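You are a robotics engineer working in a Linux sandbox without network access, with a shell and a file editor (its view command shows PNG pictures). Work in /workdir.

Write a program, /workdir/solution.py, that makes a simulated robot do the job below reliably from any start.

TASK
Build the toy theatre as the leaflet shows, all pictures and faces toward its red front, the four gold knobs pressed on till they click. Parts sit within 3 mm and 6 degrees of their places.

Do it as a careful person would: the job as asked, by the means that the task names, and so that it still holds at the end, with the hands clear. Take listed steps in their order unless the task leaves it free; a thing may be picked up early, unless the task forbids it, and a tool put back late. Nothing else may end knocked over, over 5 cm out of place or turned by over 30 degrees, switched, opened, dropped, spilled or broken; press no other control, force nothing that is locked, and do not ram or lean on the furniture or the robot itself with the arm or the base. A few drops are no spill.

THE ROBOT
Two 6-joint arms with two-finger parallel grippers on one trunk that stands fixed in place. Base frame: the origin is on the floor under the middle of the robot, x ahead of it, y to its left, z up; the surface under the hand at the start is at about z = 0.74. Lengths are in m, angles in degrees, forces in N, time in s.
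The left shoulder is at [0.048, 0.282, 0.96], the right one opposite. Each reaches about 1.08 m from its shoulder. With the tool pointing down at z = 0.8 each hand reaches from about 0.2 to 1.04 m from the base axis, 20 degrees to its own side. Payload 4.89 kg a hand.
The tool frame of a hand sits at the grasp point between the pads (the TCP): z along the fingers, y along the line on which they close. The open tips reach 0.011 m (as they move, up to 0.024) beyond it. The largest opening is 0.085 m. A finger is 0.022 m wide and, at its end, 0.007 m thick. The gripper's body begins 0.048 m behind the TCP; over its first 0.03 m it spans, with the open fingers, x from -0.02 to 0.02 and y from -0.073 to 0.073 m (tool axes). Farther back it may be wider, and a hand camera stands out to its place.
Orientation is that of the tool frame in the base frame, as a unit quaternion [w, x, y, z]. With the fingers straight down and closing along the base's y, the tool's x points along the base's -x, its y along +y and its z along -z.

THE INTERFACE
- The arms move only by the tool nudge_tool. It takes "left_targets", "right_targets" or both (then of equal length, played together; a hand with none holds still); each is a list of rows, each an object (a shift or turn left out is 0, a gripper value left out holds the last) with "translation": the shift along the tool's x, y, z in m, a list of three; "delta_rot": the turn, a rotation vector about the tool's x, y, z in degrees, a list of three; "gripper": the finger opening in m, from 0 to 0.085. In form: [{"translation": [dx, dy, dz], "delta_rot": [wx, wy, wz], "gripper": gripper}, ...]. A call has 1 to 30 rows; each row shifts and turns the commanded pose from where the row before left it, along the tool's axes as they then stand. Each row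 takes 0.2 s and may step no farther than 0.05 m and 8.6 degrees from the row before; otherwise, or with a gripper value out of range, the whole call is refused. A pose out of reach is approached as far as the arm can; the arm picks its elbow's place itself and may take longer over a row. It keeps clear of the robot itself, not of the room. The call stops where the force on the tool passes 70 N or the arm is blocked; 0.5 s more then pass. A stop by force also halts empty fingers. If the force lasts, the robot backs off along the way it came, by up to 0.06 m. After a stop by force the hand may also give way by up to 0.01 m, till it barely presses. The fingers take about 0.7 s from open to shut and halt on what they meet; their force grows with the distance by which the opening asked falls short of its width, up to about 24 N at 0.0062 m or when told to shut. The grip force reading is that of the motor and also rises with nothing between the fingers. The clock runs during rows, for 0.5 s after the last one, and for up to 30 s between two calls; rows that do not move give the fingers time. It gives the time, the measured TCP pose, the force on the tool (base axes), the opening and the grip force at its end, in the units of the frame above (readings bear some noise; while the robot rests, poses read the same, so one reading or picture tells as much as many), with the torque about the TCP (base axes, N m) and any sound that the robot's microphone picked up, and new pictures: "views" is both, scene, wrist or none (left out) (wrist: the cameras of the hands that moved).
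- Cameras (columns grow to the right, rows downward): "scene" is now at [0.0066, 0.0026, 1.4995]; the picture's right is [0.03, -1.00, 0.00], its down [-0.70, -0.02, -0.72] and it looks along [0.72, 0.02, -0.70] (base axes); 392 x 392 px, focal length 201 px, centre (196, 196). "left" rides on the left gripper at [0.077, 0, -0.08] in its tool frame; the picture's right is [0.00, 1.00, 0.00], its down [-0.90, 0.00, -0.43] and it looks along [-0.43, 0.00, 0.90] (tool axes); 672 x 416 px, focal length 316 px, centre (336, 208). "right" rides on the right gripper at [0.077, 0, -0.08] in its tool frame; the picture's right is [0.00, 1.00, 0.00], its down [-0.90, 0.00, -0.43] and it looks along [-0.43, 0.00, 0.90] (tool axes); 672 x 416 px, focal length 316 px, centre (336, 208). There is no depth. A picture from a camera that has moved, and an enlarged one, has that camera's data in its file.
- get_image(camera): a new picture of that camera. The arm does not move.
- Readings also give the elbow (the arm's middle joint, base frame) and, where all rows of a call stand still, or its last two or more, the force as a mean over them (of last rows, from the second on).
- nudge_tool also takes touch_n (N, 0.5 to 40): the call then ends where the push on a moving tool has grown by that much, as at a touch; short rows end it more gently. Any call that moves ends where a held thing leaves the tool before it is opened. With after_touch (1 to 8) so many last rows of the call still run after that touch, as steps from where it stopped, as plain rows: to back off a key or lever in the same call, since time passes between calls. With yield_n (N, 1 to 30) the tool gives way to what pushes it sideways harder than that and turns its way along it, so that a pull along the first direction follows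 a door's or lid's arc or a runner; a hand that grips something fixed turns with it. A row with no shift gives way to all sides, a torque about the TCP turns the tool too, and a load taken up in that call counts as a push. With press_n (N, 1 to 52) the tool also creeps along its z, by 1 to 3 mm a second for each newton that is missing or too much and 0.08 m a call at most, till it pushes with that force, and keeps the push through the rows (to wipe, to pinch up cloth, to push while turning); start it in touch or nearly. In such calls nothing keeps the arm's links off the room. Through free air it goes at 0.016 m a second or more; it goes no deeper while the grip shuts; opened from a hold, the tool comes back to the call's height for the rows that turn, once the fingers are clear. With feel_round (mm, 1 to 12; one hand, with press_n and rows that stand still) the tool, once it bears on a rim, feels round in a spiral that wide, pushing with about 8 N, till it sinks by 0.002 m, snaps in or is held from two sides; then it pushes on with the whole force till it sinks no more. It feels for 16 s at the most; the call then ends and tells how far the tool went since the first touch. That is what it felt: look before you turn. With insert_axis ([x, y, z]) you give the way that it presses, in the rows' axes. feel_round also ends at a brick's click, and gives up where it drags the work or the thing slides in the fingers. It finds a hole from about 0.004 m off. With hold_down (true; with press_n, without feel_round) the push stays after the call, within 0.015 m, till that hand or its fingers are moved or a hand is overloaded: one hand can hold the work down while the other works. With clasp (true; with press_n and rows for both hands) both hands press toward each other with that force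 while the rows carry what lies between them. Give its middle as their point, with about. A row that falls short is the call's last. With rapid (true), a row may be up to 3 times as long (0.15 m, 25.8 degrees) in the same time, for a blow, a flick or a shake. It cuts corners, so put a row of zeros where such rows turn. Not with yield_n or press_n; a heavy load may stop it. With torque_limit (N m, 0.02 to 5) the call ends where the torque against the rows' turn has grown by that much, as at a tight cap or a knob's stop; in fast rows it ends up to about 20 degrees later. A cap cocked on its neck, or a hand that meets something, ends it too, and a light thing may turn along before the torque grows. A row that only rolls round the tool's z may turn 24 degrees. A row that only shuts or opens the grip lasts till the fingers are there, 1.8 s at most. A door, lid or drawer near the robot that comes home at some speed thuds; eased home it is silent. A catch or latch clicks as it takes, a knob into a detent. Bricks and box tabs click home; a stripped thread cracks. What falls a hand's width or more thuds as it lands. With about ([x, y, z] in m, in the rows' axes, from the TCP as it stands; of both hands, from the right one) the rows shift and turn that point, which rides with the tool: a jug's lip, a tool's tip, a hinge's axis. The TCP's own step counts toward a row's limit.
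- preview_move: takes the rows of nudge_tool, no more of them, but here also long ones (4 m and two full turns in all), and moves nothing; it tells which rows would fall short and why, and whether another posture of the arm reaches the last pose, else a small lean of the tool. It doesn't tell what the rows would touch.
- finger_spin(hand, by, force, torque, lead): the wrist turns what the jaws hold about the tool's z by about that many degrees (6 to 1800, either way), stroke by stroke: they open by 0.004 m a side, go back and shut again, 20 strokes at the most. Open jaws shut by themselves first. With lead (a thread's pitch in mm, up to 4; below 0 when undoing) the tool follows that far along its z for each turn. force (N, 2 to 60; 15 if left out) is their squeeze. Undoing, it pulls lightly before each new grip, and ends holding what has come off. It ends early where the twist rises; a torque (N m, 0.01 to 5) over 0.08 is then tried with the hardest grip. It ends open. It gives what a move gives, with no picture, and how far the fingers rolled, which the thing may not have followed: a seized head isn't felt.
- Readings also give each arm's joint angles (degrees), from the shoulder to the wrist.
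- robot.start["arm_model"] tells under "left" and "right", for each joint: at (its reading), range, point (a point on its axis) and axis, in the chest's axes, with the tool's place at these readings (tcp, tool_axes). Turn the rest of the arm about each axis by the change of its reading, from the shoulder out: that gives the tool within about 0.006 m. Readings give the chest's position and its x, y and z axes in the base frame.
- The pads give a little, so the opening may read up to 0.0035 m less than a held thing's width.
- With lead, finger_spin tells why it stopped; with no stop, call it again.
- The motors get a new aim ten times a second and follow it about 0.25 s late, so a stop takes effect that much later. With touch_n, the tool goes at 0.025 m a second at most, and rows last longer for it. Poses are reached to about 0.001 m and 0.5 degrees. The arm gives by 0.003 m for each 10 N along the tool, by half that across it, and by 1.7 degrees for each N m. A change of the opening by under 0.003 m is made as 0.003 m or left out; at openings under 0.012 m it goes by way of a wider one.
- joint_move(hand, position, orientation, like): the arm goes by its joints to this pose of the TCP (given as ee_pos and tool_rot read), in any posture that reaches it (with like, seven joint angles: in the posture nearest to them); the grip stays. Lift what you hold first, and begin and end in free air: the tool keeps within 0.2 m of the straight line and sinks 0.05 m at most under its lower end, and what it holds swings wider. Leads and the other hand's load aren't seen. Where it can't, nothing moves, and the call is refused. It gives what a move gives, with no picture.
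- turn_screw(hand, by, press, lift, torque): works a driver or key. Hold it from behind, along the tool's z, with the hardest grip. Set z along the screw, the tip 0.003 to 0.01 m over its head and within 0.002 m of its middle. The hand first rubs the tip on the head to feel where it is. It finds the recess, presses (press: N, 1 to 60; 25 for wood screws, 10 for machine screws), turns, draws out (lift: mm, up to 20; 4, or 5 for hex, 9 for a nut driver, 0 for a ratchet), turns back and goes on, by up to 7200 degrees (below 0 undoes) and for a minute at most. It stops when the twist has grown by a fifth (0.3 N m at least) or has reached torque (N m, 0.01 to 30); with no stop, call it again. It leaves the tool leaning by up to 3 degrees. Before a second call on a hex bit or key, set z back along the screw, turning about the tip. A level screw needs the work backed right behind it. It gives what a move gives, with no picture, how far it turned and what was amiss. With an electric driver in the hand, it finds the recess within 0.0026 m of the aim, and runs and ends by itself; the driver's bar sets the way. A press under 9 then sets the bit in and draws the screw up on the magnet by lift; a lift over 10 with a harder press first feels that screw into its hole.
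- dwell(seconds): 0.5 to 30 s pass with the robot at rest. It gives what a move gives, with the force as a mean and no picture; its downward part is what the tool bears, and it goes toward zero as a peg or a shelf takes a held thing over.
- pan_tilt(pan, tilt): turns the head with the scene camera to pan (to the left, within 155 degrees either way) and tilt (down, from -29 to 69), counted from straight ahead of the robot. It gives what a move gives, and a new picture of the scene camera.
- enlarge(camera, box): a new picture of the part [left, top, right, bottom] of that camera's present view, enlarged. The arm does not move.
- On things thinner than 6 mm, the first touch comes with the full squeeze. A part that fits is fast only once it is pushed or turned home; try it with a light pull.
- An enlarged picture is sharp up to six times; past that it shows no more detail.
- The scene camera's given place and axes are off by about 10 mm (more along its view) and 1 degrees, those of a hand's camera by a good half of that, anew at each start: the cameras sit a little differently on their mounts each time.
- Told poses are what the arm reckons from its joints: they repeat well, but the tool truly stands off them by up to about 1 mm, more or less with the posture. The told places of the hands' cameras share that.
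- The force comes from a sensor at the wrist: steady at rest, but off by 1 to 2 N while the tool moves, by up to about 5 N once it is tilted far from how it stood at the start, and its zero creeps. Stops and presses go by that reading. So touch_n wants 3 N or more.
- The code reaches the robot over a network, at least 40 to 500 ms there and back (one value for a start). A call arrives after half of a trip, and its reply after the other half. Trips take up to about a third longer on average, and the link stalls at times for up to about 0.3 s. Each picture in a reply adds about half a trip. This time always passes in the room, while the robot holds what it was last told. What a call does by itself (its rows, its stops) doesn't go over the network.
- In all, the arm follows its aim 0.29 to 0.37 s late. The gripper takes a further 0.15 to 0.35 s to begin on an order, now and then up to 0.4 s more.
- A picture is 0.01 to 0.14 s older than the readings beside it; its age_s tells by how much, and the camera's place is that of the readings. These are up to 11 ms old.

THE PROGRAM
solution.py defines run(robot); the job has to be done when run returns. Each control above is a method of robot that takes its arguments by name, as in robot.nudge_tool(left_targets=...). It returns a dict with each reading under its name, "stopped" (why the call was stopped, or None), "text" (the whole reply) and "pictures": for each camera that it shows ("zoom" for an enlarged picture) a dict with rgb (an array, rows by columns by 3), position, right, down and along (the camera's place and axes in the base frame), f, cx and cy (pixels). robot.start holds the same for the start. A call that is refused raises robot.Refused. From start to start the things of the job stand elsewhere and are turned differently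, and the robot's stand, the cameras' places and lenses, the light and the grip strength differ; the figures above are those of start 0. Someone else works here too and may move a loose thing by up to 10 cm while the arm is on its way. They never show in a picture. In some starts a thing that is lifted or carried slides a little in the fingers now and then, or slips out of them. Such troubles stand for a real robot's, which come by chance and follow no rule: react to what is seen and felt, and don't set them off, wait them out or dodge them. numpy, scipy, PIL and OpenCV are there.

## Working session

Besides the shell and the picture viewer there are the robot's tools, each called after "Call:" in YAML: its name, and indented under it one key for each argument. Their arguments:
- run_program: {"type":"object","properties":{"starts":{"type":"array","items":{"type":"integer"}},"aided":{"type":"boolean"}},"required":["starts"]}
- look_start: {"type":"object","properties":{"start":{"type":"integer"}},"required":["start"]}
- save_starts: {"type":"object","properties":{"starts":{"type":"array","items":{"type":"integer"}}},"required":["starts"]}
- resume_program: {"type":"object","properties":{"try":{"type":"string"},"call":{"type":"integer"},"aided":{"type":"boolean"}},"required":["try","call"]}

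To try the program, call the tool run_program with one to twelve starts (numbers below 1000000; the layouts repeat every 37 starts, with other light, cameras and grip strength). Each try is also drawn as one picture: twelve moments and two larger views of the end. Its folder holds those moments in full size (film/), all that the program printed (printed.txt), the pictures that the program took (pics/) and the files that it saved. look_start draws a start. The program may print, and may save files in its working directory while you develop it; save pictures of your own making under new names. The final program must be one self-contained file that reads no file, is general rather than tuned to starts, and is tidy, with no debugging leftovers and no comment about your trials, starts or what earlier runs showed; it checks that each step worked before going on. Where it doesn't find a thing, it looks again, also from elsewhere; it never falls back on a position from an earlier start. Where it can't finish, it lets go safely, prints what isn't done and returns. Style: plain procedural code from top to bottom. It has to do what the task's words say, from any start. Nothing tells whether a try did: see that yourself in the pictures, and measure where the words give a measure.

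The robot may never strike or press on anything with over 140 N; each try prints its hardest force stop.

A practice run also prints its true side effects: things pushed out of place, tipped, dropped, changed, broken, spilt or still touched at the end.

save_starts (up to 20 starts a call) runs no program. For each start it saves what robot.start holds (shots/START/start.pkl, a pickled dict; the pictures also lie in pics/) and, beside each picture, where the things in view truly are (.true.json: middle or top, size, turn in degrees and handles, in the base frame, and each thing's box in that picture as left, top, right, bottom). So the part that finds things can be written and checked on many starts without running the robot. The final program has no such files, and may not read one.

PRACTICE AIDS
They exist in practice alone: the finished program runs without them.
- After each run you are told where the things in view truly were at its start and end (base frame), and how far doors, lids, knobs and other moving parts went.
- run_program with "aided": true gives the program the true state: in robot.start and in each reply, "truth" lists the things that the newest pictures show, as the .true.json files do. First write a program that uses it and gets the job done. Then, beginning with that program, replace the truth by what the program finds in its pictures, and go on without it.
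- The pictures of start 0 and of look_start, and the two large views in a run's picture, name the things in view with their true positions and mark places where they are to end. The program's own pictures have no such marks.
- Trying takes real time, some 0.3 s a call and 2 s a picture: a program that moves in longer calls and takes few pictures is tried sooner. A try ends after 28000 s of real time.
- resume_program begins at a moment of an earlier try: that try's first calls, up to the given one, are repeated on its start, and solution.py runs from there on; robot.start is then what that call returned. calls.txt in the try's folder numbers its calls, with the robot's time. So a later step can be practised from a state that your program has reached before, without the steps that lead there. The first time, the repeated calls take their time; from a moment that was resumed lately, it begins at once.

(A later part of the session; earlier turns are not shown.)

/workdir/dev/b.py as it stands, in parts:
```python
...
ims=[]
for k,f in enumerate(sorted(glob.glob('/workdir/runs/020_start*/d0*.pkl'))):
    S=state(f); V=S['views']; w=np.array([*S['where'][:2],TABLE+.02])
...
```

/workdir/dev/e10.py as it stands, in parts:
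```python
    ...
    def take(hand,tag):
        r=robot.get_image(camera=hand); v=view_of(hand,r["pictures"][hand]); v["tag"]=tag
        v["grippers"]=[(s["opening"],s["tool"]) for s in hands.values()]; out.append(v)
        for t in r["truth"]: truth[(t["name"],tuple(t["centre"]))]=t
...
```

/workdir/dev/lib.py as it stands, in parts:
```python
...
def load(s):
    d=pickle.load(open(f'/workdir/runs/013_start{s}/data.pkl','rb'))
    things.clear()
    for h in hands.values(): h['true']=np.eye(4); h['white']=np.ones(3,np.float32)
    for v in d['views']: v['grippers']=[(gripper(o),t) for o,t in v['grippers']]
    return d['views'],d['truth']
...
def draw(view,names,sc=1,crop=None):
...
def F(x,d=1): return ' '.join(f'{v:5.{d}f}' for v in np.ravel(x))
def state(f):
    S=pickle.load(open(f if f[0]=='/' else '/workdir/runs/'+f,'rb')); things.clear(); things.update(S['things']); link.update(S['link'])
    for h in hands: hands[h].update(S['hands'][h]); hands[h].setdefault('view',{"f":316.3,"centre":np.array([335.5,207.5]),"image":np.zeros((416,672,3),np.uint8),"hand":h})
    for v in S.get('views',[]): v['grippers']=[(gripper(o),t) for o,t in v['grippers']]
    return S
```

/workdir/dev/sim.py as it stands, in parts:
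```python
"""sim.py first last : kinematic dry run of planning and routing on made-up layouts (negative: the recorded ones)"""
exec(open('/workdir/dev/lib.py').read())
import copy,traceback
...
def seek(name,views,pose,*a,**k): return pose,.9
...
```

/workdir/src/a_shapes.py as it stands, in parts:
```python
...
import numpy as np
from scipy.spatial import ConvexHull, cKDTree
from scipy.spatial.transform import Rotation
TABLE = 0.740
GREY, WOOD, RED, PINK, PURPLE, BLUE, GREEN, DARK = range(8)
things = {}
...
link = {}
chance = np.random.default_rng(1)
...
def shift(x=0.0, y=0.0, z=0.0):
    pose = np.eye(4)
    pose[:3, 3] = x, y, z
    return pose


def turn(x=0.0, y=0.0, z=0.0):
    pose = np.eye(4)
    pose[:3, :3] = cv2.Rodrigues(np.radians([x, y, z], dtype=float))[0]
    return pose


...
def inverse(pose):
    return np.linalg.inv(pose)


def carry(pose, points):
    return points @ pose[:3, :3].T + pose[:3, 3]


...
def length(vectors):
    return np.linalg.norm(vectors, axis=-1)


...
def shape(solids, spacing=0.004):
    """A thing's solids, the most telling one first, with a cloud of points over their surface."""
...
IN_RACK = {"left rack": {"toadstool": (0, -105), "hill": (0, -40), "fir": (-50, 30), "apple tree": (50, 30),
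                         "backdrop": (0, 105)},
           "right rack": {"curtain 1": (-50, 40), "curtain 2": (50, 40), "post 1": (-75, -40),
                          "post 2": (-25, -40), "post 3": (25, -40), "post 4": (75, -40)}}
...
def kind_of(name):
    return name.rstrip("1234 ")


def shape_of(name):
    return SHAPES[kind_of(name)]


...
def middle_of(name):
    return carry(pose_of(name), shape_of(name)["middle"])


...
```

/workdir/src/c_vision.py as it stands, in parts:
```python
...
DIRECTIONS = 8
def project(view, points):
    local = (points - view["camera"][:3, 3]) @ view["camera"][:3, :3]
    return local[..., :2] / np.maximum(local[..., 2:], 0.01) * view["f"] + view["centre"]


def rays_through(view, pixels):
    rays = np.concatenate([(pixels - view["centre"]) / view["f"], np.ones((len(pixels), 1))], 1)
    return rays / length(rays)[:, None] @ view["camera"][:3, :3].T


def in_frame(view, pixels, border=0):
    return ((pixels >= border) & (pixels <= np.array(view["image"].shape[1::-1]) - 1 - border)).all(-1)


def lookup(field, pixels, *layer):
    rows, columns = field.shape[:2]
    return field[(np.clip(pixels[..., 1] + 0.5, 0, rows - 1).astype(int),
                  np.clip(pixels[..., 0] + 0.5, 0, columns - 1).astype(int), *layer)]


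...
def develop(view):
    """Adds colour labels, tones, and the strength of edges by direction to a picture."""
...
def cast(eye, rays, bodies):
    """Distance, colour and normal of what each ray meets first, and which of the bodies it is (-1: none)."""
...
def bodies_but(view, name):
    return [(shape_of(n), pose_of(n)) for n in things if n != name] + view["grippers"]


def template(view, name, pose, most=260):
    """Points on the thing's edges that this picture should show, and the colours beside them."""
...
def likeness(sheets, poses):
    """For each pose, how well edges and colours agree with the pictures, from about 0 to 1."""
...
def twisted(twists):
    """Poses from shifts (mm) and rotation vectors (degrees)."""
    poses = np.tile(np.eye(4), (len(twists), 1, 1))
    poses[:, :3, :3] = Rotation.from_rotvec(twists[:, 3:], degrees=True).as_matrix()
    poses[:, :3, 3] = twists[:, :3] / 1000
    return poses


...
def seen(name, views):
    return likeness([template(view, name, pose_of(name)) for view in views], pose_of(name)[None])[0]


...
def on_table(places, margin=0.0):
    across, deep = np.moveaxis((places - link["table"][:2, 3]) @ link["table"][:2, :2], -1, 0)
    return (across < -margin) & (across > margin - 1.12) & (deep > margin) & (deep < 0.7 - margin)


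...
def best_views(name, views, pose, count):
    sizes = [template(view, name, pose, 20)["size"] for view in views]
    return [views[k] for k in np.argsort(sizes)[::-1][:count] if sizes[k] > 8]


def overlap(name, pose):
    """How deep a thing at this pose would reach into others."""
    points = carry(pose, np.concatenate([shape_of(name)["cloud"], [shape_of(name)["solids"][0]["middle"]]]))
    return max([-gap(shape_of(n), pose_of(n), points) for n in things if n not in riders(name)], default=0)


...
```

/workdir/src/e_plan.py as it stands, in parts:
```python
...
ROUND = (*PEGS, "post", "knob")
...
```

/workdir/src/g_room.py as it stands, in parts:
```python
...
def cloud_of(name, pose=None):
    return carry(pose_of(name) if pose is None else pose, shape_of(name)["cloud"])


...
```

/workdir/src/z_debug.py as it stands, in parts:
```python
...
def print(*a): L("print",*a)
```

View /workdir/pics/m.png

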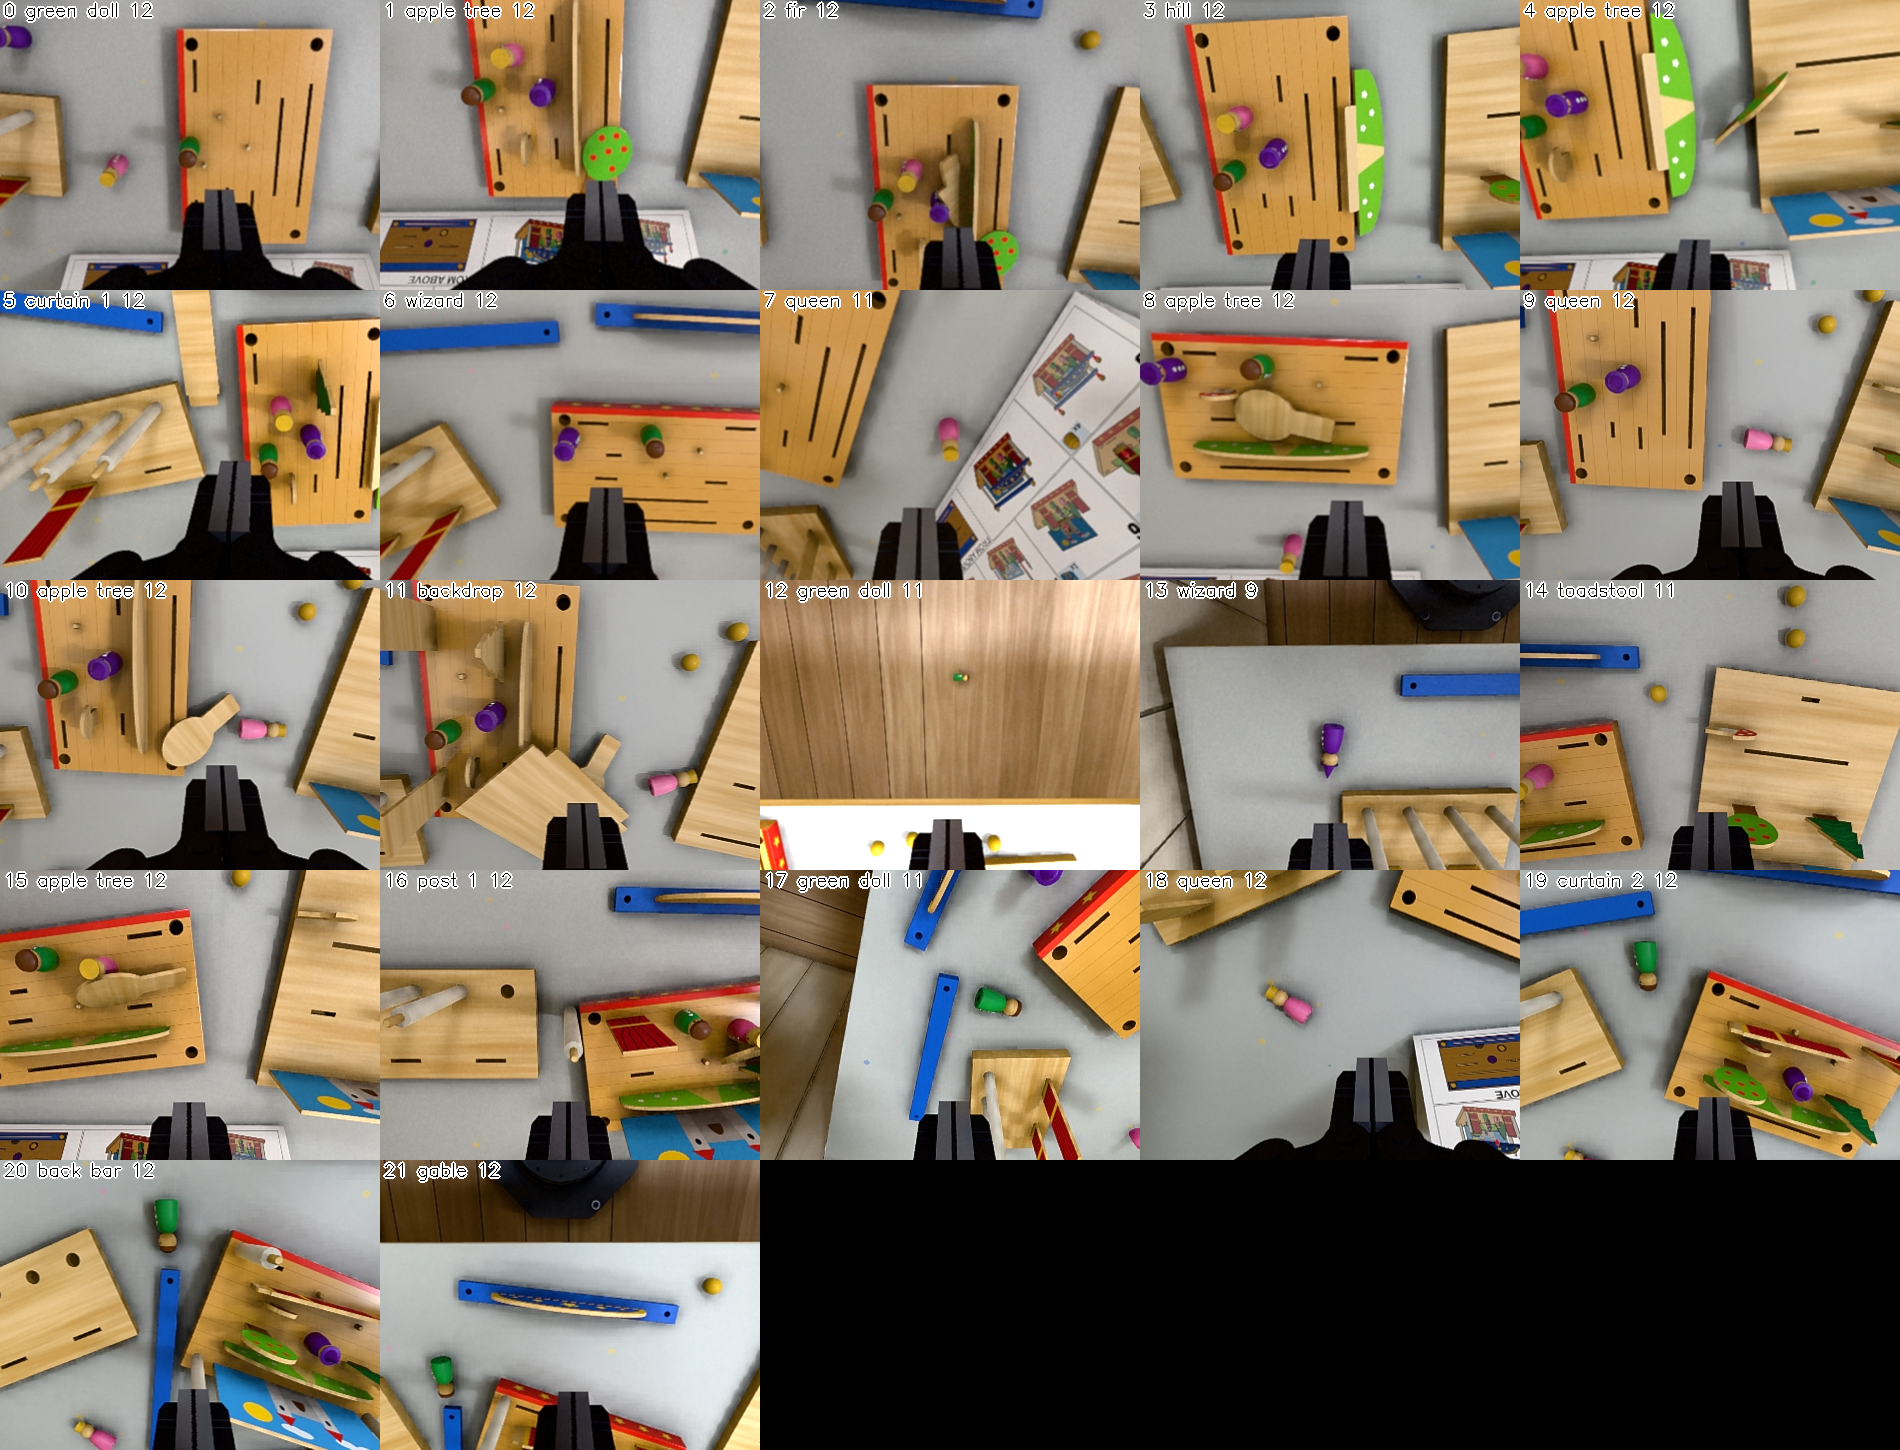

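```bash
cd /workdir; cat > src/h_search.py <<'EOF'
# ---------------------------------------------------------------- finding a part that fell, however it lies

VOXEL = 0.004
BEARINGS = np.array([(turn(z=a) @ turn(y=-up))[:3, 0] for up, angles in
                     ((0, np.arange(8) * 22.5), (45, np.arange(8) * 45), (90, [0])) for a in angles])
BASES = ("stage", *IN_RACK)


def novelty(view, colours):
    """Per pixel, at half size: unforeseen edges by their bearing in space, colour that speaks for or against
    the part, how much each of the two counts, and the distance of what is known to be there."""
    pixels = np.stack(np.meshgrid(*[np.arange(0.0, n, 2) for n in view["image"].shape[1::-1]]), -1)
    eye, rays, size = view["camera"][:3, 3], rays_through(view, pixels.reshape(-1, 2)), pixels.shape[:2]
    depth, colour, normal, owner = cast(eye, rays, bodies_but(view, None))
    plain = np.isin(owner, [k for k, name in enumerate(things) if name in BASES]) & (colour == WOOD)
    plain = (plain | (owner < 0) & on_table(eye[:2] + rays[:, :2] * depth[:, None])).reshape(size)
    faces = (owner * 10 + colour + normal @ [1.1, 1.7, 2.3]).reshape(size).astype(np.float32)
    plain &= cv2.morphologyEx(faces, cv2.MORPH_GRADIENT, np.ones((3, 3))) < 0.01
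    plain = cv2.erode(plain.astype(np.uint8), np.ones((2, 2)))
    labels, edges = develop(view)["labels"][::2, ::2], cv2.dilate(view["edges"].astype(np.float32), np.ones((3, 3)))
    across = np.cross(rays[:, None], BEARINGS) @ view["camera"][:3, :3]
    direction = (np.arctan2(across[..., 1], across[..., 0]) * DIRECTIONS / np.pi).round().astype(int) % DIRECTIONS
    edges = np.take_along_axis(edges[::2, ::2], direction.reshape(*size, -1), 2)
    speaks = np.where(np.isin(labels, colours), plain * (labels != colour.reshape(size)), -1.0)
    known = np.where(owner < len(things), depth, 0).reshape(size)
    return np.dstack([edges * plain[..., None], speaks * (labels != DARK), plain, labels != DARK]).astype(np.float32), known


def evidence(name, views):
    """For each cell of the space over the table: how well all pictures agree on edges and on the part's colours."""
    colours = [c for piece in shape_of(name)["solids"] for c in piece["colours"] if c != DARK]
    cells = np.mgrid[-1.24:0.04:VOXEL, -0.04:0.74:VOXEL, -0.006:0.17:VOXEL]
    size, cells = cells.shape[1:], carry(link["table"], cells.reshape(3, -1).T).astype(np.float32)
    sums = np.zeros((len(cells), len(BEARINGS) + 3), np.float16)
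    for view in views:
        layers, known = novelty(view, colours)
        pixels = project(view, cells)
        shown = np.flatnonzero(in_frame(view, pixels))
        shown = shown[length(cells[shown] - view["camera"][:3, 3]) < lookup(known, pixels[shown] / 2)]
        sums[shown] += lookup(layers, pixels[shown] / 2)
    field = np.stack([sums[:, k].astype(np.float32) / (sums[:, -2 + (k == len(BEARINGS))] + 1.0)
                      for k in range(len(BEARINGS) + 1)]).reshape(-1, *size)
    field[-1][sums[:, -1].reshape(size) == 0] = -1
    return (field * 100).astype(np.int8), link["table"] @ shift(-1.24, -0.04, -0.006)


def wire_of(form):
    """Points along a shape's outer edges, with their directions and the normals of the faces beside them."""
    pieces = [piece for piece in form["solids"] if np.ptp(piece["corners"], axis=0).min() > 0.001]
    rows = []
    for piece in pieces:
        for a, b, f, g in piece["edges"]:
            start, way = piece["corners"][a], piece["corners"][b] - piece["corners"][a]
            for share in np.arange(chance.uniform(0, 0.002), length(way), 0.002) / length(way):
                if all((p["planes"] @ [*start + share * way, 1]).max() > 0.0002 for p in pieces if p is not piece):
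                    rows.append([start + share * way, way / length(way), *piece["planes"][[f, g], :3]])
    return chance.permutation(np.array(rows))


def hunches(name, views, count):
    """Poses in all orientations at which the part fits the evidence best."""
    form, (field, frame) = shape_of(name), evidence(name, views)
    core = form["solids"][0]["middle"]
    wire, body = wire_of(form), chance.permutation(form["cloud"])[:20] * 0.9 - core * 0.9
    wide = np.stack([ndimage.maximum_filter(layer, 3) for layer in field])
    stir = ndimage.gaussian_filter(np.maximum(field[:-1].max(0) - 30, 0).astype(np.float32), form["radius"] / VOXEL / 3)
    promise = np.where(field[-1] > -35, field[-1] / 100 + stir / stir.max(), -9).ravel()
    places = np.argsort(-promise * chance.uniform(0.6, 1, len(promise)))[:5000]
    turns = [(turn(z=a) @ rest)[:3, :3] for a in range(0, 360, 6) for rest in (np.eye(4), turn(x=90))]
    found = []
    for rotation in [*turns, *Rotation.random(600 if kind_of(name) in ROUND else 2500, random_state=chance).as_matrix()]:
        rim = wire[np.not_equal(*(wire[:, 2:] @ rotation[2] > 0.1).T)][:40]
        points = np.concatenate([rim[:, 0] - core, body]) @ rotation.T / VOXEL
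        layer = np.append(np.abs(rim[:, 1] @ rotation.T @ BEARINGS.T).argmax(1), [len(BEARINGS)] * len(body))
        steps = np.column_stack([layer, points.round()]).astype(int) @ wide.strides
        sums = wide.take(steps[:, None] + places, mode="clip").sum(0, dtype=np.int32)
        found.append((sums.max() / len(layer), rotation, points, layer, places[sums.argmax()]))
    poses = []
    for _, rotation, points, layer, place in sorted(found, key=lambda f: -f[0])[:300]:
        best = shift(*np.unravel_index(place, field.shape[1:]))
        for spread in (1, 0.6, 0.35, 0.2):
            twists = chance.normal(size=(150, 6)) * np.repeat([1200, 9], 3) * spread * (np.arange(150) > 0)[:, None]
            tries = best @ twisted(twists)
            cells = (points @ tries[:, :3, :3].transpose(0, 2, 1) + tries[:, None, :3, 3]).round().astype(int)
            scores = field.take(layer * field.strides[0] + cells @ field.strides[1:], mode="clip").mean(1)
            best = tries[scores.argmax()]
        best[:3] = np.column_stack([best[:3, :3] @ rotation, best[:3, 3] * VOXEL])
        poses.append((scores.max(), frame @ best @ shift(*-core)))
    chosen = []
    for _, pose in sorted(poses, key=lambda p: -p[0]):
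        if len(chosen) < count and all(apart(name, pose, kept) > 0.006 for kept in chosen):
            chosen.append(pose)
    return chosen


def apart(name, pose, rival):
    """How far, on average, the part's surface at one pose is from that at another."""
    return cKDTree(cloud_of(name, rival)).query(cloud_of(name, pose)[::7])[0].mean()


def flips(name):
    """Turns about the part's middle that leave its outline much the same."""
    core = shift(*shape_of(name)["solids"][0]["middle"])
    turns = [turn(x=x) @ turn(z=z) for x in (0, 180) for z in ((0,) if kind_of(name) in ROUND else (0, 180))]
    return [core @ rotation @ inverse(core) for rotation in turns]


def standing_out(name, views, pose):
    """How much better the pictures fit the part at this pose than a little beside it."""
    sheets = [template(view, name, pose, 150) for view in views]
    beside = [shift(*0.007 * way / length(way)) @ pose for way in chance.normal(size=(40, 3))]
    scores = likeness(sheets, np.array([pose, *beside]))
    return scores[0] + (scores[0] - scores[1:].mean()) - 30 * max(0, overlap(name, pose) - 0.002)


def fit_freely(name, views, pose):
    """The likeliest pose near this one, in all six freedoms, and its worth."""
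    form, views = shape_of(name), best_views(name, views, pose, 6)
    pivot, spread = shift(*form["middle"]), np.array([1, 1, 1, *[0.06 / form["radius"]] * 3])
    spread[5] *= kind_of(name) not in ROUND
    for size in (3, 1.2):
        pose = seek(name, views, pose, spread * size, pivot)[0]
    return pose, standing_out(name, views, pose)


def search(name, views):
    """Where the pictures show the part, and how well."""
    fits = sorted((fit_freely(name, views, pose) for pose in hunches(name, views, 10)), key=lambda f: -f[1])
    return max((fit_freely(name, views, pose @ flip) for pose, _ in fits[:4] for flip in flips(name)), key=lambda f: f[1])
EOF
sed -i 's/^from scipy.spatial import ConvexHull, cKDTree/from scipy import ndimage\nfrom scipy.spatial import ConvexHull, cKDTree/' src/a_shapes.py
cd dev; cat > ds.py <<'EOF'
"""ds.py glob k... : search on drop dumps"""
exec(open('/workdir/dev/lib.py').read())
FS=sorted(glob.glob('/workdir/runs/'+sys.argv[1]+'*/d0*.pkl'))
for k in map(int,sys.argv[2:]):
    S=state(FS[k]); V=S['views']; name=S['name']; t=time.time()
    pose,sc=search(name,V); things[name]={'pose':pose}
    print(k,name,f'{sc:.2f} seen {seen(name,best_views(name,V,pose,6)):.2f} mid',F(middle_of(name),3),'up',F(pose[2,:3],2),f'ov {overlap(name,pose)*1000:.1f} low {1000*(cloud_of(name)[:,2].min()-TABLE):.1f} {time.time()-t:.0f}s',flush=True)
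    ims=[draw(v,[name],2 if shape_of(name)['radius']<.08 else 1,(230,230)) for v in (best_views(name,V,pose,2)+V)[:2]]
    im=np.hstack(ims); im=np.clip(im*(140/np.median(im)),0,255).astype(np.uint8); cv2.putText(im,f"{k} {sc:.2f}",(3,16),0,.6,(0,0,255),2)
    cv2.imwrite(f'/workdir/runs/ds_{k:02d}.jpg',im[:,:,::-1])
EOF
(python3 ds.py 020 8 16 > s1.txt 2>&1 & python3 ds.py 020 9 15 > s2.txt 2>&1; wait); cat s1.txt s2.txt
```

```text
8 apple tree 0.64 seen 0.55 mid 0.745 -0.154 0.791 up -0.97 -0.19  0.17 ov 1.3 low 27.0 15s
16 post 1 1.05 seen 0.76 mid 0.501 -0.138 0.822 up -0.01 -0.01  1.00 ov -3.8 low 0.7 11s
9 queen 1.43 seen 0.94 mid 0.855 0.083 0.751 up  0.26 -0.97  0.00 ov -30.0 low -0.9 11s
15 apple tree 0.96 seen 0.71 mid 0.808 -0.177 0.794 up  0.16 -0.08  0.98 ov -1.0 low -0.7 14s
```

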